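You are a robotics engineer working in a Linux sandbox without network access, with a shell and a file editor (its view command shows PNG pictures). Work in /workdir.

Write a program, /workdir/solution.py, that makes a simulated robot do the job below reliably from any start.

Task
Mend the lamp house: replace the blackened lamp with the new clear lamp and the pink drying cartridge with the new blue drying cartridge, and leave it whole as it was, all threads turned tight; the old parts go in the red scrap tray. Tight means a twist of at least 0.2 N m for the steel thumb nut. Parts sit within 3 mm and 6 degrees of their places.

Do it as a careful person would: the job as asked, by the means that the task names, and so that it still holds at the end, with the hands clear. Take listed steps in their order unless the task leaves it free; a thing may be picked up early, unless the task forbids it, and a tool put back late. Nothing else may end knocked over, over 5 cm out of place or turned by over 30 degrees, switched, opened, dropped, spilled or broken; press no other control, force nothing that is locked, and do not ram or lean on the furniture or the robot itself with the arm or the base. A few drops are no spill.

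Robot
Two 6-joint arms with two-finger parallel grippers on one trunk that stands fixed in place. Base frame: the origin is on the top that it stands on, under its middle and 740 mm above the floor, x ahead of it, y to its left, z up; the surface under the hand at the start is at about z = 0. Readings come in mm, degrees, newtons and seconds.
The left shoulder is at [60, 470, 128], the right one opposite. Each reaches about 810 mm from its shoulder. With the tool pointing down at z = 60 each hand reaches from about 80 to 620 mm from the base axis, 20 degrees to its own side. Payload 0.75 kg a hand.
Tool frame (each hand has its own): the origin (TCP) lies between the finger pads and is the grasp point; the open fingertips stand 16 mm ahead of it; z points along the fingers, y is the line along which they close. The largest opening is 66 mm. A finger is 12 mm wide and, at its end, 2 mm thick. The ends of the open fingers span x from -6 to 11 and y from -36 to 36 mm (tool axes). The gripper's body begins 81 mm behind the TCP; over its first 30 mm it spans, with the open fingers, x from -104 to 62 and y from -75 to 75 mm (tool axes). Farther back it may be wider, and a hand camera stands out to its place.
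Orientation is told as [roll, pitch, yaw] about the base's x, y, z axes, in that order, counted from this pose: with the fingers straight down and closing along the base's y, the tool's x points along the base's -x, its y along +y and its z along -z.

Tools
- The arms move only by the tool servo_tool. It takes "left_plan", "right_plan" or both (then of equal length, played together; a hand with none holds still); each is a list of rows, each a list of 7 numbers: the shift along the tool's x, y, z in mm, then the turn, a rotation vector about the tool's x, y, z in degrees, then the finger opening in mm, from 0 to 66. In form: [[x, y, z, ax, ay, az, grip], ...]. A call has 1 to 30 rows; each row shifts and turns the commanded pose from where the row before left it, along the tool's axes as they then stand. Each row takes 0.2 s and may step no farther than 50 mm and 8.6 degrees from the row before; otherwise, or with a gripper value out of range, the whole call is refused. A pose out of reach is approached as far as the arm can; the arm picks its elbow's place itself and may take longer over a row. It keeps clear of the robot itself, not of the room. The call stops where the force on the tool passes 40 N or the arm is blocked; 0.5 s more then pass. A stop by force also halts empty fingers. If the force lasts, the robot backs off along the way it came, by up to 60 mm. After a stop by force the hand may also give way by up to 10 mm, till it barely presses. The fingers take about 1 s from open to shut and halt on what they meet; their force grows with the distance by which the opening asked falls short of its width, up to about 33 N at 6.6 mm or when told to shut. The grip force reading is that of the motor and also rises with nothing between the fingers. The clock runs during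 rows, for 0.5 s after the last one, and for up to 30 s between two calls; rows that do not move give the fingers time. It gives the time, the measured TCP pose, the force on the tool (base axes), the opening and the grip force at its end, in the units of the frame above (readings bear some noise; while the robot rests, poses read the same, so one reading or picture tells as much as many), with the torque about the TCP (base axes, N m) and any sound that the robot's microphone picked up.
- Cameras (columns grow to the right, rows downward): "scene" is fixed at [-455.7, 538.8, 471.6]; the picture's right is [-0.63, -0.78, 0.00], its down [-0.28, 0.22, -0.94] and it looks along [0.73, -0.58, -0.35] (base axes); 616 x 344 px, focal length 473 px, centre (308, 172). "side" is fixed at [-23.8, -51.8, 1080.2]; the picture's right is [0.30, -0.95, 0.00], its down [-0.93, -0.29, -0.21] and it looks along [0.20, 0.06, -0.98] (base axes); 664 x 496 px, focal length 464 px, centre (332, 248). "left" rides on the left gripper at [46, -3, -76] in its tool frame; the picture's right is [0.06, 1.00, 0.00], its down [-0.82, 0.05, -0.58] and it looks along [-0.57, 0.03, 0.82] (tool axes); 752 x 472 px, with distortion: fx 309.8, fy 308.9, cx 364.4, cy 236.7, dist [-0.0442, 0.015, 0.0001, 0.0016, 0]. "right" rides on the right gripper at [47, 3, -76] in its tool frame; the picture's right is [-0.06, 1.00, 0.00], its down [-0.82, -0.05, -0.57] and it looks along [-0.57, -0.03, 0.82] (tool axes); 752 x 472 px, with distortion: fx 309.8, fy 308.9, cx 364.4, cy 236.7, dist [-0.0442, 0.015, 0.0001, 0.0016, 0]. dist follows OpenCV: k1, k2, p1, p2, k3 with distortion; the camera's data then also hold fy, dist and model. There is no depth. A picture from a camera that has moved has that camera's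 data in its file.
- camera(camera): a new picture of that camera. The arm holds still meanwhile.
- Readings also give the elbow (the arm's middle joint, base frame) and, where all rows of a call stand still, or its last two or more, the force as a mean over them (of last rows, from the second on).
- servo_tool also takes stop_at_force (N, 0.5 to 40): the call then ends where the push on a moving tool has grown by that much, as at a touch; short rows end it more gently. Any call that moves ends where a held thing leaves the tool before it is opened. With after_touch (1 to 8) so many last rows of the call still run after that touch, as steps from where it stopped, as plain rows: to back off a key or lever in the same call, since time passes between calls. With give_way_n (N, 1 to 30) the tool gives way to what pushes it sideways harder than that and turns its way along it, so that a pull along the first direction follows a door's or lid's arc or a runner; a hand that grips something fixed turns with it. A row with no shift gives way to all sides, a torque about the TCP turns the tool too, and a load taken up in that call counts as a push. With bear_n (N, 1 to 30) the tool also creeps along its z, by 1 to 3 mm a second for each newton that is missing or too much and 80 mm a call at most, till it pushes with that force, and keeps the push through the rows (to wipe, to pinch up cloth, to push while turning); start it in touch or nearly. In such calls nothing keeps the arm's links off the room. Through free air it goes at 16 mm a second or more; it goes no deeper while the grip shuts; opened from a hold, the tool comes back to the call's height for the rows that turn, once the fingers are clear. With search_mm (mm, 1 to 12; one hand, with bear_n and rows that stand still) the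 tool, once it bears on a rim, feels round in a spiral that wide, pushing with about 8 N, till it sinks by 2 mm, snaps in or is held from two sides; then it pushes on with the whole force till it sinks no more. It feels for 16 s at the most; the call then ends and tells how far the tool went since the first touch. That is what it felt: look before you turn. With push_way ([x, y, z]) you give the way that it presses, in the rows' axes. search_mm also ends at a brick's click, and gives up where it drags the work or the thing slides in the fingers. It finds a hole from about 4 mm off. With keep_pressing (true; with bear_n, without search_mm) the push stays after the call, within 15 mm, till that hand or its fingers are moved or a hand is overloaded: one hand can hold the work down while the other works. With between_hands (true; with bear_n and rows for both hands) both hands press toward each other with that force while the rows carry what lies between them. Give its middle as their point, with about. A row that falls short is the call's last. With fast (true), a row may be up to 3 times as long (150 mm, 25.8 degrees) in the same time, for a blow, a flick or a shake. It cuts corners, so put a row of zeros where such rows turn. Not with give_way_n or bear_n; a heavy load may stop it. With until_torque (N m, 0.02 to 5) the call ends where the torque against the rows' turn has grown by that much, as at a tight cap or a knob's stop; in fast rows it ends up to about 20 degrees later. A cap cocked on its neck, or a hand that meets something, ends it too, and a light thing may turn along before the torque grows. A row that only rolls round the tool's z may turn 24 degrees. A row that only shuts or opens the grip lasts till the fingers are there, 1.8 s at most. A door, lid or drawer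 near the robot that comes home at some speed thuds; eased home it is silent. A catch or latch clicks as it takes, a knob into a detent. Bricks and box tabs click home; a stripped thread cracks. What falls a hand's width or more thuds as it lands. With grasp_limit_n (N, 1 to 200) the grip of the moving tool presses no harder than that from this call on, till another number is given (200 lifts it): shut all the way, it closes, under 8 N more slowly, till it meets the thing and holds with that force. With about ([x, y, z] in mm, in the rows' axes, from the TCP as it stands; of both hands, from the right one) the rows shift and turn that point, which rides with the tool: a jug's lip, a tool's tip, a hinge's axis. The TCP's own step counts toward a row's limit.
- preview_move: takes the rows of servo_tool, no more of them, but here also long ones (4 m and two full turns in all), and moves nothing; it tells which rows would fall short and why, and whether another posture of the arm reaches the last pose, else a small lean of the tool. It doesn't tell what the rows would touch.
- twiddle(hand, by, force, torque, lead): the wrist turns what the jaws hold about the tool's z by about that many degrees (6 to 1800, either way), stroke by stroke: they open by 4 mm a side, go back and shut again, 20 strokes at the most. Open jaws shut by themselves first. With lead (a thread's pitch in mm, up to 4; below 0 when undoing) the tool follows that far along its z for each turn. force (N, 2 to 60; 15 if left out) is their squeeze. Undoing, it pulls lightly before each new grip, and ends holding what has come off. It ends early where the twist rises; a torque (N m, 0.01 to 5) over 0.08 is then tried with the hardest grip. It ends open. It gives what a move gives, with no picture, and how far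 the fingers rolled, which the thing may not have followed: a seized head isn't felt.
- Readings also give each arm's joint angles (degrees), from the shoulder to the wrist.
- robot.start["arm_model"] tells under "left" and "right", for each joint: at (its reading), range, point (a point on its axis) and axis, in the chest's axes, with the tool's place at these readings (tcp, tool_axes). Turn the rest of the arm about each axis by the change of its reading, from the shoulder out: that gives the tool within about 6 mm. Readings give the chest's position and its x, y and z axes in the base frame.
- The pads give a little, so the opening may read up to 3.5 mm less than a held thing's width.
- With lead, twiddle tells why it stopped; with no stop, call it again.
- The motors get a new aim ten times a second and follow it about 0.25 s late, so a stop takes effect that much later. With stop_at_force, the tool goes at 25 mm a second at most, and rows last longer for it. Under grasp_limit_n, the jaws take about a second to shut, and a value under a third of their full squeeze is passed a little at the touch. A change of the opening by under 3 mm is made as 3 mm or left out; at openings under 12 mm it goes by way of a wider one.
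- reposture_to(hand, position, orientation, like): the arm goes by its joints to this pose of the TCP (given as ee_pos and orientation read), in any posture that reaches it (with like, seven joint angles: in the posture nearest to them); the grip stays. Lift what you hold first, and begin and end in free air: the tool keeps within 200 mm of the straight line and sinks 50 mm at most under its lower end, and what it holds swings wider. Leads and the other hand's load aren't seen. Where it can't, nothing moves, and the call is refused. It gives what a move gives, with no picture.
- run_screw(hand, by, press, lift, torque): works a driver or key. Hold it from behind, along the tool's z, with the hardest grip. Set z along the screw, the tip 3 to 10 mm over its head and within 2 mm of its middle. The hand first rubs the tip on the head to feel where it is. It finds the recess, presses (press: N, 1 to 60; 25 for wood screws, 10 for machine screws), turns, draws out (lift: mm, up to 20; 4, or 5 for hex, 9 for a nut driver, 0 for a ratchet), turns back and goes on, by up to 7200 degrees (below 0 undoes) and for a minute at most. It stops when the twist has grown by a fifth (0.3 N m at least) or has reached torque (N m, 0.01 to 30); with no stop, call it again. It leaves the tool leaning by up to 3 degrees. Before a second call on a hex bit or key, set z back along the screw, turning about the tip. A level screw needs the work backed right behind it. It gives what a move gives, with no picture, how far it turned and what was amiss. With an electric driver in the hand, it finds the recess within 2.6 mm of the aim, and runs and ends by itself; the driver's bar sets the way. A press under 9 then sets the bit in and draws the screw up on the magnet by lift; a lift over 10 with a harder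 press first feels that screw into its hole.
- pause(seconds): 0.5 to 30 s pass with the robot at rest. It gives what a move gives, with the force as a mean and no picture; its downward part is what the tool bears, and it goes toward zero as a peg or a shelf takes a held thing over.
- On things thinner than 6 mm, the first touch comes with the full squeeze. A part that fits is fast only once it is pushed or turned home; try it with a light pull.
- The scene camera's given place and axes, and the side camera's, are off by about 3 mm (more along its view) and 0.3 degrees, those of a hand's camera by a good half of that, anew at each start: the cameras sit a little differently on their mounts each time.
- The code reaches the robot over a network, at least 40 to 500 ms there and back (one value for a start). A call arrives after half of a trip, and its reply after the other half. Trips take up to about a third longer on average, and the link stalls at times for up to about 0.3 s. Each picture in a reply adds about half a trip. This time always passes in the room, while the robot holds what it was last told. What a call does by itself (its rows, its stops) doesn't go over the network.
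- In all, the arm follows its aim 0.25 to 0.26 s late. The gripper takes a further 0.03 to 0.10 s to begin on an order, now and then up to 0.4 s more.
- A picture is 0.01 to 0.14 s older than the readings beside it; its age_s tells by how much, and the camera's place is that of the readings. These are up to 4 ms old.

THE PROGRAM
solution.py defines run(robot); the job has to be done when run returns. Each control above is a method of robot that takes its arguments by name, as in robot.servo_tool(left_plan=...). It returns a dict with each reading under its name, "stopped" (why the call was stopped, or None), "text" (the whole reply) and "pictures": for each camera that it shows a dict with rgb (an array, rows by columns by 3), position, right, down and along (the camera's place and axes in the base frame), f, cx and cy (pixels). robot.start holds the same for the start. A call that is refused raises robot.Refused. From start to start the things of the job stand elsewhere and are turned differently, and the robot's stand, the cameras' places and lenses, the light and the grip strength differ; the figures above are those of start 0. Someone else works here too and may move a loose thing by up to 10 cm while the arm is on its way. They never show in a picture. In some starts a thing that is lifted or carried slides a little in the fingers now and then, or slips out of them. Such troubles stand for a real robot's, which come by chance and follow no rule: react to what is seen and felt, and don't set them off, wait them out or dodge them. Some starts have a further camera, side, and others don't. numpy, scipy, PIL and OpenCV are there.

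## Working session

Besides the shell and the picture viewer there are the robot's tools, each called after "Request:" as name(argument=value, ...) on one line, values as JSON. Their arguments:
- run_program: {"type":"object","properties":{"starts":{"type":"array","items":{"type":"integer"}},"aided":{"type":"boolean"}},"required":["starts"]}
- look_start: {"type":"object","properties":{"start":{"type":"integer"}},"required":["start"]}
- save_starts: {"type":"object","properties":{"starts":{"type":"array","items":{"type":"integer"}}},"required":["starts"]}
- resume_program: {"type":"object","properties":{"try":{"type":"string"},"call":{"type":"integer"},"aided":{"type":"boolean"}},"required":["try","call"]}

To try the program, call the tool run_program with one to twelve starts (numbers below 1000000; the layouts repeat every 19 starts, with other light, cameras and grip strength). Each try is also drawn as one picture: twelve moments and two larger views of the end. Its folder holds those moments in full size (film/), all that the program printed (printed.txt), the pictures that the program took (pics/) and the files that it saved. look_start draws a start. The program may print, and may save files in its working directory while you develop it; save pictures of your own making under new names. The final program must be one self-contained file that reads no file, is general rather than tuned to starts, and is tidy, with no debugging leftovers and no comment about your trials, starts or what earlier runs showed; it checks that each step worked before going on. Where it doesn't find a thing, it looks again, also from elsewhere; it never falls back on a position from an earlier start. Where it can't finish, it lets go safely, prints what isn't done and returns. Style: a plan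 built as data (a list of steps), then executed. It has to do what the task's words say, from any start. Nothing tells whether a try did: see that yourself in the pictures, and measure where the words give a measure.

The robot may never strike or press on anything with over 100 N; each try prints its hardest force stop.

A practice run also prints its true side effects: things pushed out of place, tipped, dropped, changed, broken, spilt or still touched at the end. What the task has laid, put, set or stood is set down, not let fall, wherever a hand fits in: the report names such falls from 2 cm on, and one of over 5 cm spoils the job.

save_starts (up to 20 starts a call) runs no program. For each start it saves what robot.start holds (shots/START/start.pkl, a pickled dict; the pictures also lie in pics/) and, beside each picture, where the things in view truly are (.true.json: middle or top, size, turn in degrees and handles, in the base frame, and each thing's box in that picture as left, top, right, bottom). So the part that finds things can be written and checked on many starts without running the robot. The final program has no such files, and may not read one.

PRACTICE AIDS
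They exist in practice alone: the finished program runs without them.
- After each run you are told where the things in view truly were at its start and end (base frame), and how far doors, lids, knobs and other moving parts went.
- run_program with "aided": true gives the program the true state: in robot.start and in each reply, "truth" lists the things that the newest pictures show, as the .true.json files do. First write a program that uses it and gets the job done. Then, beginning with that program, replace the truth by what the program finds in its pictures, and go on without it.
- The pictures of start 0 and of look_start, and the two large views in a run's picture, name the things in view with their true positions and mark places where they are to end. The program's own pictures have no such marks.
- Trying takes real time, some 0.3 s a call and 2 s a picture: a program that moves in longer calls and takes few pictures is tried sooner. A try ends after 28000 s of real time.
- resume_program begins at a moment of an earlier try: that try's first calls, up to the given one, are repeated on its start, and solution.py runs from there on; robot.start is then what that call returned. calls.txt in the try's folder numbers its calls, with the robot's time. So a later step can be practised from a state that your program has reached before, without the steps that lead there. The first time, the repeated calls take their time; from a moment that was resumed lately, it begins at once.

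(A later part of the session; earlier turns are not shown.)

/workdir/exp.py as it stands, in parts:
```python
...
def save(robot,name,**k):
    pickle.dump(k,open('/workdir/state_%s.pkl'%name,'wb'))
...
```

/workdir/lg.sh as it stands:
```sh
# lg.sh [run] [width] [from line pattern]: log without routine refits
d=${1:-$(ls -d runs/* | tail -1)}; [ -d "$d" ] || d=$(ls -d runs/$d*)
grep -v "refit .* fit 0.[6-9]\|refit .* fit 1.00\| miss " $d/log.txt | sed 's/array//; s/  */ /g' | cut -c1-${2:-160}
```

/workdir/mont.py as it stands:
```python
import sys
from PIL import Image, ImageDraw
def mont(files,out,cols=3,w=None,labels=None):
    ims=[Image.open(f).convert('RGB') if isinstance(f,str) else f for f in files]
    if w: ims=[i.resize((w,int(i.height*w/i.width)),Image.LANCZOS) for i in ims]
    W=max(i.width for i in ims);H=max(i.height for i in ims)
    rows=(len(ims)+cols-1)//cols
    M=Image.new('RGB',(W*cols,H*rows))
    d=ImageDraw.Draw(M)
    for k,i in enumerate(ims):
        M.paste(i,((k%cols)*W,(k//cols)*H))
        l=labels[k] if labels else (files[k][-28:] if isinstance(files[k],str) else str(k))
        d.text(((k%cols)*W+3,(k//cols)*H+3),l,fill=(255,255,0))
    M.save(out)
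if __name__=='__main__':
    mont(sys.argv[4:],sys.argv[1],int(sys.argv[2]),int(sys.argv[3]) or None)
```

Request:
run_program(starts=[6,7,9,11,12,13,14,15,16,17], aided=true)

```text
start 6: the program ran to its end; ended at 691 s after 376 calls; force stops 5, the hardest at 53 N; side effects: lamp bulb old is still touched; lamp drier old is still touched; picture: runs/041_start6/film.png
truly, at the start (base frame, mm): lamp house base middle [139.0, 7.0, 52.0], turned 74.0 degrees; lamp hood middle [134.0, 8.0, 75.0], turned 74.0 degrees; blue drying cartridge middle [74.0, -135.0, 10.0], turned -136.0 degrees; clear lamp middle [-105.0, 161.0, 14.0], turned 116.0 degrees; steel thumb nut middle [121.0, -38.0, 104.0], turned 74.0 degrees; steel thumb nut middle [148.0, 54.0, 104.0], turned 74.0 degrees; lamp scrap top [170.0, 240.0, 4.0], turned 90.0 degrees; red scrap tray middle [170.0, 240.0, 15.0], turned 90.0 degrees; spares holder middle [20.0, 240.0, 10.0], turned 90.0 degrees
truly, at the end (base frame, mm): lamp house base middle [138.0, 4.0, 52.0], turned 75.0 degrees; lamp hood middle [-21.0, -241.0, 45.0], turned 90.0 degrees; blue drying cartridge middle [74.0, -135.0, 10.0], turned -136.0 degrees; clear lamp middle [129.0, -11.0, 59.0], turned 85.0 degrees; steel thumb nut middle [125.0, -245.0, 9.0], turned 24.0 degrees; steel thumb nut middle [187.0, -188.0, 9.0], turned 58.0 degrees; blackened lamp middle [201.0, 269.0, 18.0], turned -31.0 degrees; pink drying cartridge middle [191.0, 272.0, 41.0], turned 170.0 degrees; lamp scrap top [170.0, 240.0, 4.0], turned 90.0 degrees; red scrap tray middle [170.0, 240.0, 15.0], turned 90.0 degrees; spares holder middle [20.0, 240.0, 10.0], turned 90.0 degrees
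put the pink cartridge in the tray: the blackened lamp is not where it was
put the pink cartridge in the tray: the left arm was stopped: stopped in row 7 (left hand): the force on the tool passed its limit at 43 N (the readings are from after the stop); the commanded pose is now the measured one
put the pink cartridge in the tray: the left arm was stopped: stopped in row 7 (left hand): the force on the tool passed its limit at 45 N (the readings are from after the stop); the commanded pose is now the measured one
put the pink cartridge in the tray: the left arm was stopped: stopped in row 6 (left hand): the force on the tool passed its limit at 48 N (the readings are from after the stop); the commanded pose is now the measured one
put the pink cartridge in the tray: the left arm was stopped: stopped in row 6 (left hand): the force on the tool passed its limit at 48 N (the readings are from after the stop); the commanded pose is now the measured one
put the pink cartridge in the tray: the left arm was stopped: stopped in row 6 (left hand): the force on the tool passed its limit at 53 N (the readings are from after the stop); the commanded pose is now the measured one
FAILED 11 put the pink cartridge in the tray
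calls 376 wall 829 cpu 66

start 7: the program ran to its end; ended at 1148 s after 608 calls; force stops 0; side effects: none; picture: runs/041_start7/film.png
truly, at the start (base frame, mm): lamp house base middle [28.0, -171.0, 52.0], turned 73.0 degrees; lamp hood middle [24.0, -170.0, 75.0], turned 73.0 degrees; blue drying cartridge middle [117.0, 8.0, 10.0], turned -109.0 degrees; clear lamp middle [-109.0, 11.0, 14.0], turned -116.0 degrees; steel thumb nut middle [10.0, -216.0, 104.0], turned 73.0 degrees; steel thumb nut middle [38.0, -124.0, 104.0], turned 73.0 degrees; lamp scrap top [70.0, 240.0, 4.0], turned 90.0 degrees
truly, at the end (base frame, mm): lamp house base middle [32.0, -175.0, 52.0], turned 69.0 degrees; lamp hood middle [27.0, -173.0, 75.0], turned 69.0 degrees; blue drying cartridge middle [35.0, -153.0, 54.0], turned 54.0 degrees; clear lamp middle [22.0, -189.0, 59.0], turned -122.0 degrees; steel thumb nut middle [11.0, -218.0, 104.0], turned 176.0 degrees; steel thumb nut middle [45.0, -129.0, 104.0], turned 172.0 degrees; blackened lamp middle [56.0, 202.0, 18.0], turned -156.0 degrees; pink drying cartridge middle [66.0, 273.0, 14.0], turned -180.0 degrees; lamp scrap top [70.0, 238.0, 4.0], turned 91.0 degrees; red scrap tray middle [70.0, 238.0, 15.0], turned 91.0 degrees
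put the pink cartridge in the tray: the blackened lamp is not where it was
DONE
calls 608 wall 1377 cpu 86

start 9: the program ran to its end; ended at 951 s after 440 calls; force stops 0; side effects: none; picture: runs/041_start9/film.png
truly, at the start (base frame, mm): lamp house base middle [212.0, 113.0, 52.0], turned -113.0 degrees; lamp hood middle [216.0, 111.0, 75.0], turned -113.0 degrees; blue drying cartridge middle [270.0, -38.0, 10.0], turned -99.0 degrees; clear lamp middle [149.0, -28.0, 14.0], turned 108.0 degrees; steel thumb nut middle [235.0, 155.0, 104.0], turned -113.0 degrees; steel thumb nut middle [198.0, 67.0, 104.0], turned -113.0 degrees; lamp scrap top [80.0, -240.0, 4.0], turned -90.0 degrees; leaflet middle [435.0, 13.0, 133.0], turned -92.0 degrees; spares holder middle [230.0, -240.0, 10.0], turned -90.0 degrees; red scrap tray middle [80.0, -240.0, 15.0], turned -90.0 degrees
truly, at the end (base frame, mm): lamp house base middle [195.0, 126.0, 52.0], turned -116.0 degrees; lamp hood middle [73.0, 141.0, 29.0], turned -106.0 degrees; blue drying cartridge middle [270.0, -38.0, 10.0], turned -99.0 degrees; clear lamp middle [149.0, -28.0, 14.0], turned 108.0 degrees; steel thumb nut middle [294.0, 273.0, 9.0], turned -120.0 degrees; steel thumb nut middle [203.0, 272.0, 9.0], turned -135.0 degrees; blackened lamp middle [207.0, 139.0, 59.0], turned -116.0 degrees; pink drying cartridge middle [190.0, 105.0, 54.0], turned -116.0 degrees; lamp scrap top [80.0, -240.0, 4.0], turned -90.0 degrees; spares holder middle [230.0, -240.0, 10.0], turned -90.0 degrees; leaflet middle [435.0, 13.0, 133.0], turned -92.0 degrees; red scrap tray middle [80.0, -240.0, 15.0], turned -90.0 degrees
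take off the hood: the left arm was stopped: stopped in row 7 (left hand): the held thing left the tool; the commanded pose is now the measured one
take off the hood: the hood is not to be seen
take off the hood: the hood is not to be seen
take off the hood: the hood is not to be seen
take off the hood: the hood is not to be seen
take off the hood: the hood is not to be seen
FAILED 7 take off the hood
calls 440 wall 956 cpu 96

start 11: the program ran to its end; ended at 1293 s after 738 calls; force stops 0; side effects: none; picture: runs/041_start11/film.png
truly, at the start (base frame, mm): lamp house base middle [459.0, -74.0, 52.0], turned 55.0 degrees; lamp hood middle [455.0, -71.0, 75.0], turned 55.0 degrees; blue drying cartridge middle [222.0, 245.0, 10.0], turned -103.0 degrees; clear lamp middle [424.0, 88.0, 14.0], turned 28.0 degrees; steel thumb nut middle [427.0, -110.0, 104.0], turned 55.0 degrees; steel thumb nut middle [483.0, -32.0, 104.0], turned 55.0 degrees; lamp scrap top [470.0, 240.0, 4.0], turned 90.0 degrees; leaflet middle [186.0, -118.0, 133.0], turned 86.0 degrees; spares holder middle [320.0, 240.0, 10.0], turned 90.0 degrees; red scrap tray middle [470.0, 240.0, 15.0], turned 90.0 degrees
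truly, at the end (base frame, mm): lamp house base middle [452.0, -76.0, 52.0], turned 55.0 degrees; lamp hood middle [448.0, -73.0, 75.0], turned 55.0 degrees; blue drying cartridge middle [459.0, -56.0, 54.0], turned 69.0 degrees; clear lamp middle [438.0, -87.0, 59.0], turned -121.0 degrees; steel thumb nut middle [420.0, -113.0, 104.0], turned 121.0 degrees; steel thumb nut middle [475.0, -34.0, 104.0], turned 80.0 degrees; blackened lamp middle [488.0, 285.0, 18.0], turned 41.0 degrees; pink drying cartridge middle [450.0, 276.0, 14.0], turned 30.0 degrees; lamp scrap top [470.0, 240.0, 4.0], turned 90.0 degrees; spares holder middle [320.0, 240.0, 10.0], turned 90.0 degrees; leaflet middle [186.0, -118.0, 133.0], turned 86.0 degrees; red scrap tray middle [470.0, 240.0, 15.0], turned 90.0 degrees
take off a thumb nut: a pose is out of the right arm's reach
put the pink cartridge in the tray: the blackened lamp is not where it was
DONE
calls 738 wall 1619 cpu 96

start 12: the program ran to its end; ended at 1171 s after 645 calls; force stops 0; side effects: none; picture: runs/041_start12/film.png
truly, at the start (base frame, mm): lamp house base middle [166.0, 124.0, 52.0], turned -105.0 degrees; lamp hood middle [171.0, 123.0, 75.0], turned -105.0 degrees; blue drying cartridge middle [151.0, -98.0, 10.0], turned 12.0 degrees; clear lamp middle [235.0, -35.0, 14.0], turned 66.0 degrees; steel thumb nut middle [184.0, 169.0, 104.0], turned -105.0 degrees; steel thumb nut middle [158.0, 76.0, 104.0], turned -105.0 degrees; lamp scrap top [80.0, -240.0, 4.0], turned -90.0 degrees; leaflet middle [437.0, 98.0, 133.0], turned -88.0 degrees; spares holder middle [230.0, -240.0, 10.0], turned -90.0 degrees; red scrap tray middle [80.0, -240.0, 15.0], turned -90.0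 degrees
truly, at the end (base frame, mm): lamp house base middle [146.0, 140.0, 52.0], turned -115.0 degrees; lamp hood middle [150.0, 137.0, 75.0], turned -116.0 degrees; steel thumb nut middle [130.0, 95.0, 104.0], turned -128.0 degrees; steel thumb nut middle [171.0, 181.0, 104.0], turned 28.0 degrees; blackened lamp middle [84.0, -199.0, 18.0], turned -170.0 degrees; pink drying cartridge middle [80.0, -277.0, 14.0], turned 1.0 degrees; lamp scrap top [80.0, -240.0, 4.0], turned -90.0 degrees; spares holder middle [230.0, -240.0, 10.0], turned -90.0 degrees; red scrap tray middle [80.0, -240.0, 15.0], turned -90.0 degrees
fit the blue cartridge: there is no room to take the blue cartridge this way
DONE
calls 645 wall 1402 cpu 89

start 13: the program ran to its end; ended at 1319 s after 662 calls; force stops 1, the hardest at 40 N; side effects: none; picture: runs/041_start13/film.png
truly, at the start (base frame, mm): lamp house base middle [161.0, 2.0, 52.0], turned -73.0 degrees; lamp hood middle [165.0, 4.0, 75.0], turned -73.0 degrees; blue drying cartridge middle [224.0, -126.0, 10.0], turned 175.0 degrees; clear lamp middle [174.0, -196.0, 14.0], turned 149.0 degrees; steel thumb nut middle [151.0, 50.0, 104.0], turned -73.0 degrees; steel thumb nut middle [180.0, -42.0, 104.0], turned -73.0 degrees; lamp scrap top [80.0, -240.0, 4.0], turned -90.0 degrees; leaflet middle [406.0, 65.0, 133.0], turned -80.0 degrees; spares holder middle [230.0, -240.0, 10.0], turned -90.0 degrees; red scrap tray middle [80.0, -240.0, 15.0], turned -90.0 degrees
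truly, at the end (base frame, mm): lamp house base middle [162.0, 7.0, 52.0], turned -71.0 degrees; lamp hood middle [167.0, 8.0, 75.0], turned -71.0 degrees; steel thumb nut middle [206.0, -23.0, 105.0], turned -172.0 degrees; steel thumb nut middle [151.0, 54.0, 105.0], turned 59.0 degrees; blackened lamp middle [62.0, -203.0, 18.0], turned 21.0 degrees; pink drying cartridge middle [82.0, -275.0, 14.0], turned 0.0 degrees; lamp scrap top [80.0, -240.0, 4.0], turned -90.0 degrees; leaflet middle [406.0, 65.0, 133.0], turned -80.0 degrees; spares holder middle [230.0, -241.0, 10.0], turned -90.0 degrees; red scrap tray middle [80.0, -240.0, 15.0], turned -90.0 degrees
put on and tighten a thumb nut: the left arm was stopped: stopped in row 10 (left hand): the held thing left the tool; the commanded pose is now the measured one
put on and tighten a thumb nut: the thumb nut is not where it was
put on and tighten a thumb nut: the thumb nut is not where it was
put on and tighten a thumb nut: the fingers missed the thumb nut
put on and tighten a thumb nut: the thumb nut is not where it was
put on and tighten a thumb nut: the thumb nut is not where it was
FAILED 15 put on and tighten a thumb nut
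calls 662 wall 1546 cpu 157

start 14: the program ran to its end; ended at 1207 s after 690 calls; force stops 0; side effects: none; picture: runs/041_start14/film.png
truly, at the start (base frame, mm): lamp house base middle [81.0, 188.0, 52.0], turned -19.0 degrees; lamp hood middle [82.0, 193.0, 75.0], turned -19.0 degrees; blue drying cartridge middle [172.0, -78.0, 10.0], turned 97.0 degrees; clear lamp middle [234.0, -24.0, 14.0], turned 80.0 degrees; steel thumb nut middle [37.0, 209.0, 104.0], turned -19.0 degrees; steel thumb nut middle [128.0, 177.0, 104.0], turned -19.0 degrees; lamp scrap top [30.0, -240.0, 4.0], turned -90.0 degrees; spares holder middle [180.0, -240.0, 10.0], turned -90.0 degrees; leaflet middle [389.0, -890.0, 133.0], turned -90.0 degrees; leaflet middle [431.0, 13.0, 133.0], turned -84.0 degrees
truly, at the end (base frame, mm): lamp house base middle [88.0, 205.0, 52.0], turned -13.0 degrees; lamp hood middle [90.0, 210.0, 75.0], turned -12.0 degrees; steel thumb nut middle [136.0, 200.0, 104.0], turned -28.0 degrees; steel thumb nut middle [43.0, 221.0, 104.0], turned -129.0 degrees; blackened lamp middle [13.0, -194.0, 18.0], turned -24.0 degrees; pink drying cartridge middle [25.0, -270.0, 14.0], turned 178.0 degrees; lamp scrap top [27.0, -234.0, 4.0], turned -92.0 degrees; spares holder middle [180.0, -240.0, 10.0], turned -90.0 degrees
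fit the blue cartridge: there is no way to carry the blue cartridge there
fit the blue cartridge: there is no way to carry the blue cartridge there
fit the blue cartridge: there is no way to carry the blue cartridge there
put on and tighten a thumb nut: the thumb nut is not where it was
DONE
calls 690 wall 1483 cpu 138

start 15: the program ran to its end; ended at 1041 s after 587 calls; force stops 0; side effects: none; picture: runs/041_start15/film.png
truly, at the start (base frame, mm): lamp house base middle [152.0, 45.0, 52.0], turned -75.0 degrees; lamp hood middle [157.0, 46.0, 75.0], turned -75.0 degrees; blue drying cartridge middle [118.0, -113.0, 10.0], turned -4.0 degrees; clear lamp middle [361.0, -214.0, 14.0], turned -57.0 degrees; steel thumb nut middle [145.0, 93.0, 104.0], turned -75.0 degrees; steel thumb nut middle [169.0, 0.0, 104.0], turned -75.0 degrees; lamp scrap top [80.0, -240.0, 4.0], turned -90.0 degrees; leaflet middle [448.0, 81.0, 133.0], turned -74.0 degrees; spares holder middle [230.0, -240.0, 10.0], turned -90.0 degrees; red scrap tray middle [80.0, -240.0, 15.0], turned -90.0 degrees
truly, at the end (base frame, mm): lamp house base middle [151.0, 47.0, 52.0], turned -75.0 degrees; lamp hood middle [155.0, 48.0, 75.0], turned -76.0 degrees; steel thumb nut middle [167.0, 2.0, 104.0], turned -1.0 degrees; steel thumb nut middle [143.0, 95.0, 104.0], turned 67.0 degrees; blackened lamp middle [84.0, -200.0, 18.0], turned 80.0 degrees; pink drying cartridge middle [77.0, -276.0, 14.0], turned -180.0 degrees; lamp scrap top [80.0, -240.0, 4.0], turned -90.0 degrees; spares holder middle [230.0, -240.0, 10.0], turned -90.0 degrees; red scrap tray middle [80.0, -240.0, 15.0], turned -90.0 degrees
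DONE
calls 587 wall 1239 cpu 74

start 16: the program ran to its end; ended at 1342 s after 620 calls; force stops 0; side effects: none; picture: runs/041_start16/film.png
truly, at the start (base frame, mm): lamp house base middle [140.0, 56.0, 52.0], turned -83.0 degrees; lamp hood middle [145.0, 56.0, 75.0], turned -83.0 degrees; blue drying cartridge middle [125.0, -90.0, 10.0], turned -146.0 degrees; clear lamp middle [238.0, -306.0, 14.0], turned -166.0 degrees; steel thumb nut middle [139.0, 104.0, 104.0], turned -83.0 degrees; steel thumb nut middle [151.0, 9.0, 104.0], turned -83.0 degrees; lamp scrap top [30.0, -240.0, 4.0], turned -90.0 degrees; leaflet middle [392.0, 37.0, 133.0], turned -104.0 degrees; spares holder middle [180.0, -240.0, 10.0], turned -90.0 degrees; red scrap tray middle [30.0, -240.0, 15.0], turned -90.0 degrees
truly, at the end (base frame, mm): lamp house base middle [140.0, 61.0, 52.0], turned -82.0 degrees; lamp hood middle [145.0, 62.0, 75.0], turned -82.0 degrees; steel thumb nut middle [152.0, 14.0, 104.0], turned 57.0 degrees; steel thumb nut middle [138.0, 109.0, 104.0], turned 30.0 degrees; blackened lamp middle [27.0, -201.0, 18.0], turned 101.0 degrees; pink drying cartridge middle [31.0, -274.0, 14.0], turned -180.0 degrees; lamp scrap top [30.0, -240.0, 4.0], turned -90.0 degrees; spares holder middle [180.0, -240.0, 10.0], turned -90.0 degrees; red scrap tray middle [30.0, -240.0, 15.0], turned -90.0 degrees
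DONE
calls 620 wall 1529 cpu 86

start 17: the program ran to its end; ended at 1242 s after 617 calls; force stops 0; side effects: none; picture: runs/041_start17/film.png
truly, at the start (base frame, mm): lamp house base middle [142.0, 55.0, 52.0], turned -100.0 degrees; lamp hood middle [147.0, 54.0, 75.0], turned -100.0 degrees; blue drying cartridge middle [275.0, -144.0, 10.0], turned 106.0 degrees; clear lamp middle [262.0, -52.0, 14.0], turned 1.0 degrees; steel thumb nut middle [155.0, 101.0, 104.0], turned -100.0 degrees; steel thumb nut middle [138.0, 7.0, 104.0], turned -100.0 degrees; lamp scrap top [30.0, -240.0, 4.0], turned -90.0 degrees; leaflet middle [413.0, 112.0, 133.0], turned -88.0 degrees; spares holder middle [180.0, -240.0, 10.0], turned -90.0 degrees; red scrap tray middle [30.0, -240.0, 15.0], turned -90.0 degrees
truly, at the end (base frame, mm): lamp house base middle [139.0, 62.0, 52.0], turned -99.0 degrees; lamp hood middle [145.0, 60.0, 75.0], turned -99.0 degrees; steel thumb nut middle [137.0, 14.0, 104.0], turned -26.0 degrees; steel thumb nut middle [152.0, 109.0, 104.0], turned 34.0 degrees; blackened lamp middle [15.0, -213.0, 18.0], turned 153.0 degrees; pink drying cartridge middle [48.0, -279.0, 14.0], turned 61.0 degrees; lamp scrap top [27.0, -228.0, 4.0], turned -90.0 degrees; spares holder middle [180.0, -240.0, 10.0], turned -90.0 degrees; leaflet middle [413.0, 112.0, 133.0], turned -88.0 degrees
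put on the hood: the hood has moved
DONE
calls 617 wall 1420 cpu 79
```

```bash
cd /workdir && bash lg.sh runs/041_start9 170 | sed -n '/STEP 7/,$p' | head -14; echo ...; bash lg.sh runs/041_start13 170 | sed -n '/STEP 15/,$p' | grep -v "search\|refit thumb nut fit 0.[0-4]" | head -40; grep -c "" runs/041_start9/calls.txt; grep -h "left the tool" runs/0*/log.txt | grep "\] !" | cut -c1-60
```

```text
[210|247] STEP 7 take off the hood cpu 33 wall 505
[212|249] plan hood left g0 c0.0->[ 30. 210. 0.] 2.55
[214|251] refit thumb nut fit 0.00/0 [0. 0. 0.] [0. 0. 0.] @[210.8 269.8 0. ] T:err[ 7.8 -2.2 -0.5] tilt 0.0/0
[214|251] approach 44.53 18.95
[221|257] grip hood 9.40
[223|260] in hand hood fit 0.97/94 [ 0.4 -0.1 -0.2] [-0. -0.4 -0.1] @[204.3 124. 115.1] T:err[ 6.2 -1.3 0.1] tilt 0.3/0
[224|260] ! heard: thud stopped in row 7 (left hand): the held thing left the tool
[224|260] HITCH the left arm was stopped: stopped in row 7 (left hand): the held thing left the tool; the commanded pose is now the measured one
[228|266] search hood 0 [ 38.5 140.4 87.5] 0.36
[230|268] search hood 0 [ 70.4 154.6 33.8] 0.56
[230|268] refit hood fit 0.27/64 [-13.4 -4.8 -0.1] [ 0.9 -0.3 -0.5] @[ 61.9 143.1 -0.1] T:err[-10.9 1.4 15.9] tilt 1.0/90
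[230|268] search hood 0 [ 87. 169.3 8.2] 0.09
[232|270] search hood 0 [ 64.1 140.2 170.5] 0.47
[232|270] refit hood fit 0.16/43 [ 4.1 -4.4 0.1] [-0.3 -0.8 -6. ] @[ 60.7 145.2 0.1] T:err[-11.7 3.9 16.1] tilt 0.8/90
...
[529|573] STEP 15 put on and tighten a thumb nut cpu 76 wall 1129
[531|580] plan thumb nut left g0 c0.0->[181. -37. 97.]H 0.54
[533|582] refit lamp house fit 0.28/13 [0.8 0. 0.1] [ 0. 0. -0.2] @[165. 6.8 0.1]
[533|582] approach 35.25 16.31
[539|587] grip thumb nut 24.30
[541|590] in hand thumb nut fit 0.72/71 [0. 0. 0.2] [-0. -1.4 -0. ] @[238.8 150.2 40.9] T:err[-3.2 2.4 0.4] tilt 1.0/1
[542|590] ! stopped in row 10 (left hand): the held thing left the tool
[542|590] HITCH the left arm was stopped: stopped in row 10 (left hand): the held thing left the tool; the commanded pose is now the measured one
[549|598] refit thumb nut fit 0.50/77 [ 0.5 2.4 -1.9] [ 6.2 0.1 -0. ] @[253.6 95.5 13.2]
[551|600] plan thumb nut left g0 c0.0->[181. -37. 97.]H 4.68
[554|603] HITCH the thumb nut is not where it was
[558|607] refit thumb nut fit 0.51/41 [-0. 8.2 -9.4] [-4.5 -0. -0. ] @[274.8 234.1 12.7]
[562|611] plan thumb nut left g0 c0.0->[181. -37. 97.]H 8.85
[564|613] HITCH the thumb nut is not where it was
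[572|621] plan thumb nut left g0 c0.0->[181. -37. 97.]H 13.03
[574|623] approach 39.48 8.63
[576|625] refit thumb nut fit 0.51/75 [-0.3 0.5 -3. ] [ 0.1 -0. 0. ] @[241.1 88.2 -3. ]
[586|634] grip thumb nut 24.60
[588|637] in hand thumb nut fit 0.53/54 [ 0.2 0. -0.3] [-0. -0.1 0. ] @[240.6 92.1 37.4] T:err[-2.4 3. -5.1] tilt 0.6/179
[590|639] in hand thumb nut fit 0.70/71 [-0.3 0. -0.6] [-0. -0.3 0. ] @[182. -38.2 128.9] T:err[-0. 1.8 -4.6] tilt 0.3/180
[592|641] in hand thumb nut fit 0.70/71 [ 0.1 -0. -0. ] [-0. -0.2 -0. ] @[180.5 -37. 125.3] T:err[-0.6 0.9 -4.2] tilt 0.7/180
[602|651] mark mount
[603|651] work 2 11.13 p[179.9 -33.2 128.7] w24.3 F[-0.1 1.1 1.3] M[-0.09, -0.04, 0.02] 
[604|651] work 2 7.83 p[180. -33.6 125.4] w24.3 F[-0.6 -1.5 3. ] M[0.08, -0.05, 0.0] 
[605|651] work 2 4.82 p[180.2 -33.7 122.4] w24.3 F[ 0.9 -3.2 1.4] M[0.09, 0.02, 0.02] 
[606|651] work 2 2.21 p[180. -33.6 119.8] w24.3 F[ 0.4 -2. 2.7] M[0.03, 0.0, -0.02] 
[607|651] work 2 1.01 p[180. -33.8 118.6] w24.3 F[ 0.9 -2.2 3.1] M[0.09, -0.06, -0.04] 
[608|651] work 2 0.72 p[180. -33.9 118.3] w24.3 F[ 0.3 -2.2 1.9] M[0.08, -0.06, -0.02] 
[610|651] first stroke 331.97 -3.79 p[178.4 -35.1 114.5] w24.3 F[ 5.9 -11.2 5.9] M[0.06, -0.02, 0.08] 
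[611|651] tug 3.45 p[178.4 -34.7 117.9] w24.3 F[ 2.5 1. -7.3] M[-0.32, -0.19, 0.07] 
[617|667] refit lamp house fit 0.59/279 [-1.8 2. 0.8] [0.5 0.1 1.3] @[166.6 10.5 0.8]
[623|673] refit lamp house fit 0.59/272 [ 0.3 -0.2 0.9] [0.5 0. 0. ] @[166.6 10.2 0.9]
[624|673] grip thumb nut 0.00
[627|677] HITCH the fingers missed the thumb nut
[631|681] refit thumb nut fit 0.50/55 [ 0.3 5. -11.1] [5.1 0.1 0. ] @[336.8 51.4 13. ] T:err[124.8 68.4 -92. ] tilt 89.9/180
[631|681] refit thumb nut fit 0.52/43 [-0.3 -0.7 -6.8] [22.8 0.1 0. ] @[320.7 -13. 12.4] T:err[123.2 10.1 -92.6] tilt 89.9/180
[636|686] plan thumb nut None inf
[639|689] HITCH the thumb nut is not where it was
[647|697] refit thumb nut fit 0.54/15 [-0. 10.7 10. ] [-6.3 0. -0. ] @[347.1 -37.4 12.7] T:err[145.3 -7. -92.3] tilt 90.0/180
[647|697] refit thumb nut fit 0.50/15 [-0.1 10.1 11.3] [-5.5 0. -0. ] @[351.1 -61.3 12.6] T:err[149.7 -31.1 -92.4] tilt 90.0/180
440
[172|201] ! heard: thud stopped in row 6 (left hand): the he
[530|576] !  stopped in row 12 (left hand): the held thing l
[605|653] !  stopped in row 11 (left hand): the held thing l
[641|690] !  stopped in row 12 (left hand): the held thing l
[524|567] !  stopped in row 5 (left hand): the held thing le
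[547|591] !  stopped in row 10 (left hand): the held thing l
[576|621] !  stopped in row 10 (left hand): the held thing l
[170|201] !  stopped in row 17 (left hand): the held thing l
[542|590] !  stopped in row 10 (left hand): the held thing l
[224|260] ! heard: thud stopped in row 7 (left hand): the he
```

```bash
cd /workdir && python3 - <<'EOF'
from PIL import Image
ims=[Image.open(f'runs/041_start{s}/film.png') for s in (9,13,6)]
ims=[im.crop((0,im.height-380,640,im.height-20)) for im in ims]
o=Image.new('RGB',(1280,720))
for i,im in enumerate(ims): o.paste(im,(640*(i%2),360*(i//2)))
o.save('v/a.png')
EOF
```

```text
(no output)
```

View /workdir/v/a.png

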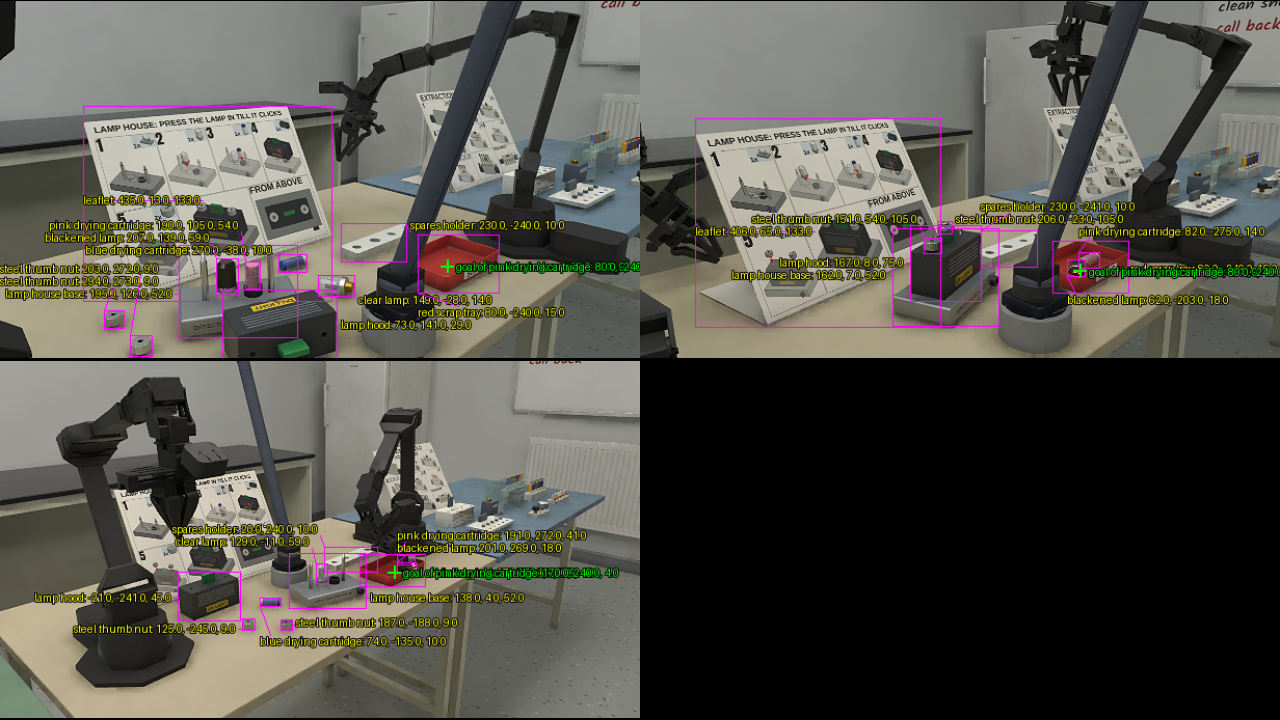

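```bash
cd /workdir && for f in $(grep -l "left the tool\|slipped out" runs/0*/log.txt); do echo "== $f"; grep -B3 -m2 "\] ! .*left the tool" $f | grep "in hand\|plan\|STEP\|\] !" | sed 's/  */ /g' | cut -c1-150; done; sed -n 220,228p runs/041_start9/calls.txt; python3 - <<'EOF'
import json,glob
for p in ('runs/041_start9/pics/268_left','runs/041_start13/pics/598_left'):
    print(glob.glob(p[:-5]+'*'))
EOF
```

```text
== runs/036_start0/log.txt
[172|201] ! heard: thud stopped in row 6 (left hand): the held thing left the tool
== runs/037_start1/log.txt
[530|576] ! stopped in row 12 (left hand): the held thing left the tool
[605|653] ! stopped in row 11 (left hand): the held thing left the tool
== runs/037_start10/log.txt
[524|567] ! stopped in row 5 (left hand): the held thing left the tool
[547|591] ! stopped in row 10 (left hand): the held thing left the tool
== runs/037_start9/log.txt
[170|201] ! stopped in row 17 (left hand): the held thing left the tool
== runs/041_start13/log.txt
[541|590] in hand thumb nut fit 0.72/71 [0. 0. 0.2] [-0. -1.4 -0. ] @[238.8 150.2 40.9] T:err[-3.2 2.4 0.4] tilt 1.0/1
[542|590] ! stopped in row 10 (left hand): the held thing left the tool
== runs/041_start9/log.txt
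[223|260] in hand hood fit 0.97/94 [ 0.4 -0.1 -0.2] [-0. -0.4 -0.1] @[204.3 124. 115.1] T:err[ 6.2 -1.3 0.1] tilt 0.3/0
[224|260] ! heard: thud stopped in row 7 (left hand): the held thing left the tool
220 403.3 s camera
221 405.4 s servo_tool
222 408.0 s servo_tool
223 408.1 s camera
224 410.7 s servo_tool
225 412.1 s servo_tool
226 414.0 s servo_tool
227 415.1 s camera
228 415.2 s camera
['runs/041_start9/pics/268_left.json', 'runs/041_start9/pics/268_left.png']
['runs/041_start13/pics/598_right.png', 'runs/041_start13/pics/598_right.json']
```

```bash
cd /workdir && sed -n '/\[542|/,/\[590|/p' runs/041_start13/log.txt | grep "refit thumb nut fit 0.[5-9]\|HITCH\|plan" | sed 's/  */ /g' | cut -c1-150; S=0.85 python3 ov.py 041_start13 598 607 617 623
```

```text
[542|590] HITCH the left arm was stopped: stopped in row 10 (left hand): the held thing left the tool; the commanded pose is now the measured one
[549|598] refit thumb nut fit 0.83/116 [ 3.7 -1.1 -1.8] [-0.1 -0.2 0. ] @[250.9 84.2 -1.8]
[549|598] refit thumb nut fit 0.50/77 [ 0.5 2.4 -1.9] [ 6.2 0.1 -0. ] @[253.6 95.5 13.2]
[551|600] plan thumb nut left g0 c0.0->[181. -37. 97.]H 4.68
[554|603] HITCH the thumb nut is not where it was
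[558|607] refit thumb nut fit 0.51/41 [-0. 8.2 -9.4] [-4.5 -0. -0. ] @[274.8 234.1 12.7]
[560|609] refit thumb nut fit 0.79/117 [ 2.3 3.9 -2.5] [-0. 0. 0.] @[242. 89. -2.5]
[562|611] plan thumb nut left g0 c0.0->[181. -37. 97.]H 8.85
[564|613] HITCH the thumb nut is not where it was
[570|619] refit thumb nut fit 0.83/123 [ 4. 2.9 -2.3] [ 0. -0.1 0. ] @[241.8 89.3 -2.3]
[570|619] refit thumb nut fit 0.73/33 [ 0.9 -8.8 14.4] [-1.7 -0.1 0. ] @[297.1 173.1 13.6]
[572|621] plan thumb nut left g0 c0.0->[181. -37. 97.]H 13.03
[574|623] refit thumb nut fit 0.60/89 [ 0. 0.8 -3.5] [0.1 0. 0. ] @[241.2 88.7 -3.5]
[576|625] refit thumb nut fit 0.51/75 [-0.3 0.5 -3. ] [ 0.1 -0. 0. ] @[241.1 88.2 -3. ]
[582|631] refit thumb nut fit 0.74/109 [ 0.5 -0.5 -4.9] [0.1 0.1 0. ] @[241.1 88.9 -4.9]
[585|634] refit thumb nut fit 0.73/108 [ 0. -0.1 -5. ] [0.1 0.1 0. ] @[241.1 88.9 -5. ]
```

View /workdir/v/a.png

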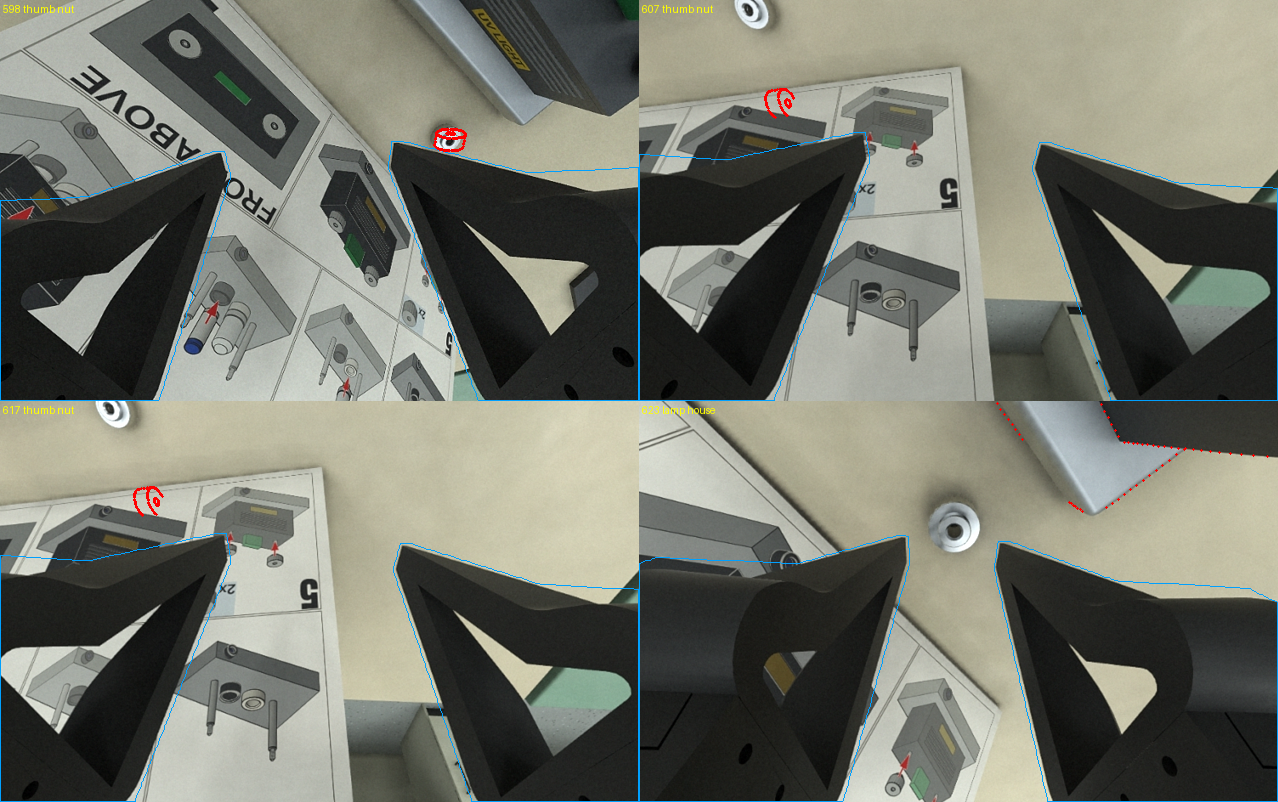

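```bash
cd /workdir
f() { sed 's/  */ /g' | cut -c1-150; }; echo "== 6"; grep -A9 "set down blackened" runs/041_start6/log.txt | head -2 | f; grep -B8 -m1 "HITCH the blackened" runs/041_start6/log.txt | f; echo "== 14";  grep -B3 -A3 "HITCH there is no way" runs/041_start14/log.txt | f | tail -12; echo "== 11"; grep -B3 -m1 "HITCH a pose" runs/041_start11/log.txt | f; echo "== 17"; grep "set down\|refit tray" runs/041_start17/log.txt | f; grep -B2 "HITCH the hood has" runs/041_start17/log.txt | f
```

```text
== 6
[238|272] set down blackened lamp -0.07 p[174.1 275. 24.4] w26.4 F[ 0.8 -0.9 4.3] M[0.08, 0.05, -0.06] 
[241|272] STEP 10 fit the clear lamp cpu 41 wall 582
[342|383] in hand pink cartridge fit 0.58/40 [ 0.3 0. -0. ] [-0.1 0. -0. ] @[129.1 33.3 114.5] T:err[-8. 6.6 -0.5] tilt 0.7/0
[345|386] in hand pink cartridge fit 0.36/25 [-0. 0. -0.] [ 0. 0.3 -0. ] @[115.9 180.4 66.1] T:err[-11.4 6.6 1. ] tilt 90.4/91
[345|386] in hand again pink cartridge fit 0.49/34 [ 0. 0.5 -0. ] [ 0.6 0.2 -0. ] @[116.1 180. 66.2] T:err[-11.3 6.4 1. ] tilt 90.4/91
[345|386] refit tray fit 1.00/78 [ 0.1 -0.1 -0. ] [0.2 0.3 0.4] @[157.7 246.5 -0. ]
[345|386] refit blackened lamp fit 0.00/0 [0. 0. 0.] [0. 0. 0.] @[191.7 306.4 18.5] T:err[-9.1 7. 0.5] tilt 90.0/92
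[345|386] refit blackened lamp fit 0.00/0 [0. 0. 0.] [0. 0. 0.] @[191.7 306.4 18.5] T:err[-9.1 7. 0.5] tilt 90.0/92
[345|386] search blackened lamp 0 [ 47.6 319.5 286.1] 0.12
[345|386] search blackened lamp 1 [ 76.9 297.7 141.9] 0.07
[345|386] HITCH the blackened lamp is not where it was
== 14
[329|367] HITCH there is no way to carry the blue cartridge there
[331|369] search blue cartridge 1 [168.7 -77.9 275.9] 0.83
[333|371] refit blue cartridge fit 0.96/139 [-3.9 -0.2 -0.2] [-0.3 -0.5 0. ] @[167.2 -55.7 6. ] T:err[-2. -1.6 -4.2] tilt 90.5/90
[335|373] plan blue cartridge right g90 c4.0->[96. 60. 10.] 18.70
--
[425|464] plan blue cartridge None inf
[429|468] refit blue cartridge fit 0.95/139 [-1.2 -0.3 -2.3] [ 0. -0. 0.] @[93.2 55.3 8.7] T:err[-3.8 -2.8 -1.3] tilt 90.0/90
[429|468] refit lamp house fit 0.90/62 [-1.8 3.2 0.3] [0. 0. 0.1] @[ 83.6 202.1 0.3]
[429|468] HITCH there is no way to carry the blue cartridge there
[431|470] plan blue cartridge left g38 c0.9->[104. 197. 30.]H 4.15
[433|472] refit blue cartridge fit 0.72/78 [ 0. 0.5 -1.4] [ 0.6 0. -0. ] @[91.7 54.8 9.9] T:err[-5.3 -3. -0.1] tilt 90.0/90
[433|472] approach 27.00 10.50
== 11
[184|216] grip thumb nut 24.40
[185|216] stroke -330.17 16.40 p[431.5 -80.6 141. ] w24.4 F[-0.2 -0.8 -3.9] M[0.03, -0.08, -0.07] 
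[186|216] tug 56.63 p[431.4 -80.5 181.2] w24.4 F[-5.9 -5.4 -3. ] M[0.0, 0.01, -0.08] 
[186|216] HITCH a pose is out of the right arm's reach
== 17
[110|134] set down thumb nut 0.63 p[ 29.8 207. 24.1] w24.3 F[-0.1 -0.2 4.5] M[0.08, -0.1, -0.15] 
[189|223] set down thumb nut 0.50 p[ 29.9 115.6 23.6] w24.8 F[-0.7 1.8 6.8] M[0.02, -0.08, 0.01] 
[209|244] set down hood 0.72 p[180.2 267.4 87.1] w9.4 F[-2.7 -0.1 9.5] M[0.27, 0.01, 0.08] 
[235|273] refit tray fit 0.94/99 [-2.1 -1.9 -0.5] [-0.1 -0.3 -0.5] @[ 31. -239. -0.5]
[238|273] set down blackened lamp -0.13 p[ 16.9 -209.8 19.4] w26.5 F[-0.1 -5.6 1.1] M[0.14, 0.0, 0.01] 
[329|372] refit tray fit 1.00/48 [12.6 3.7 1.1] [0. 0.1 0.1] @[ 27.4 -226.4 1.1]
[331|372] set down pink cartridge -0.59 p[ 34.8 -273.9 20.6] w18.5 F[ 1. -2.8 2.9] M[0.12, 0.14, 0.02] 
[395|440] search hood 0 [226.8 214.7 119.7] 0.80
[395|440] refit hood fit 0.97/223 [-0.1 0.1 0.6] [ 0.1 -0.1 0. ] @[227.7 220.6 0.6] T:err[ 4.7 -1.4 0.6] tilt 0.1/0
[395|440] HITCH the hood has moved
```

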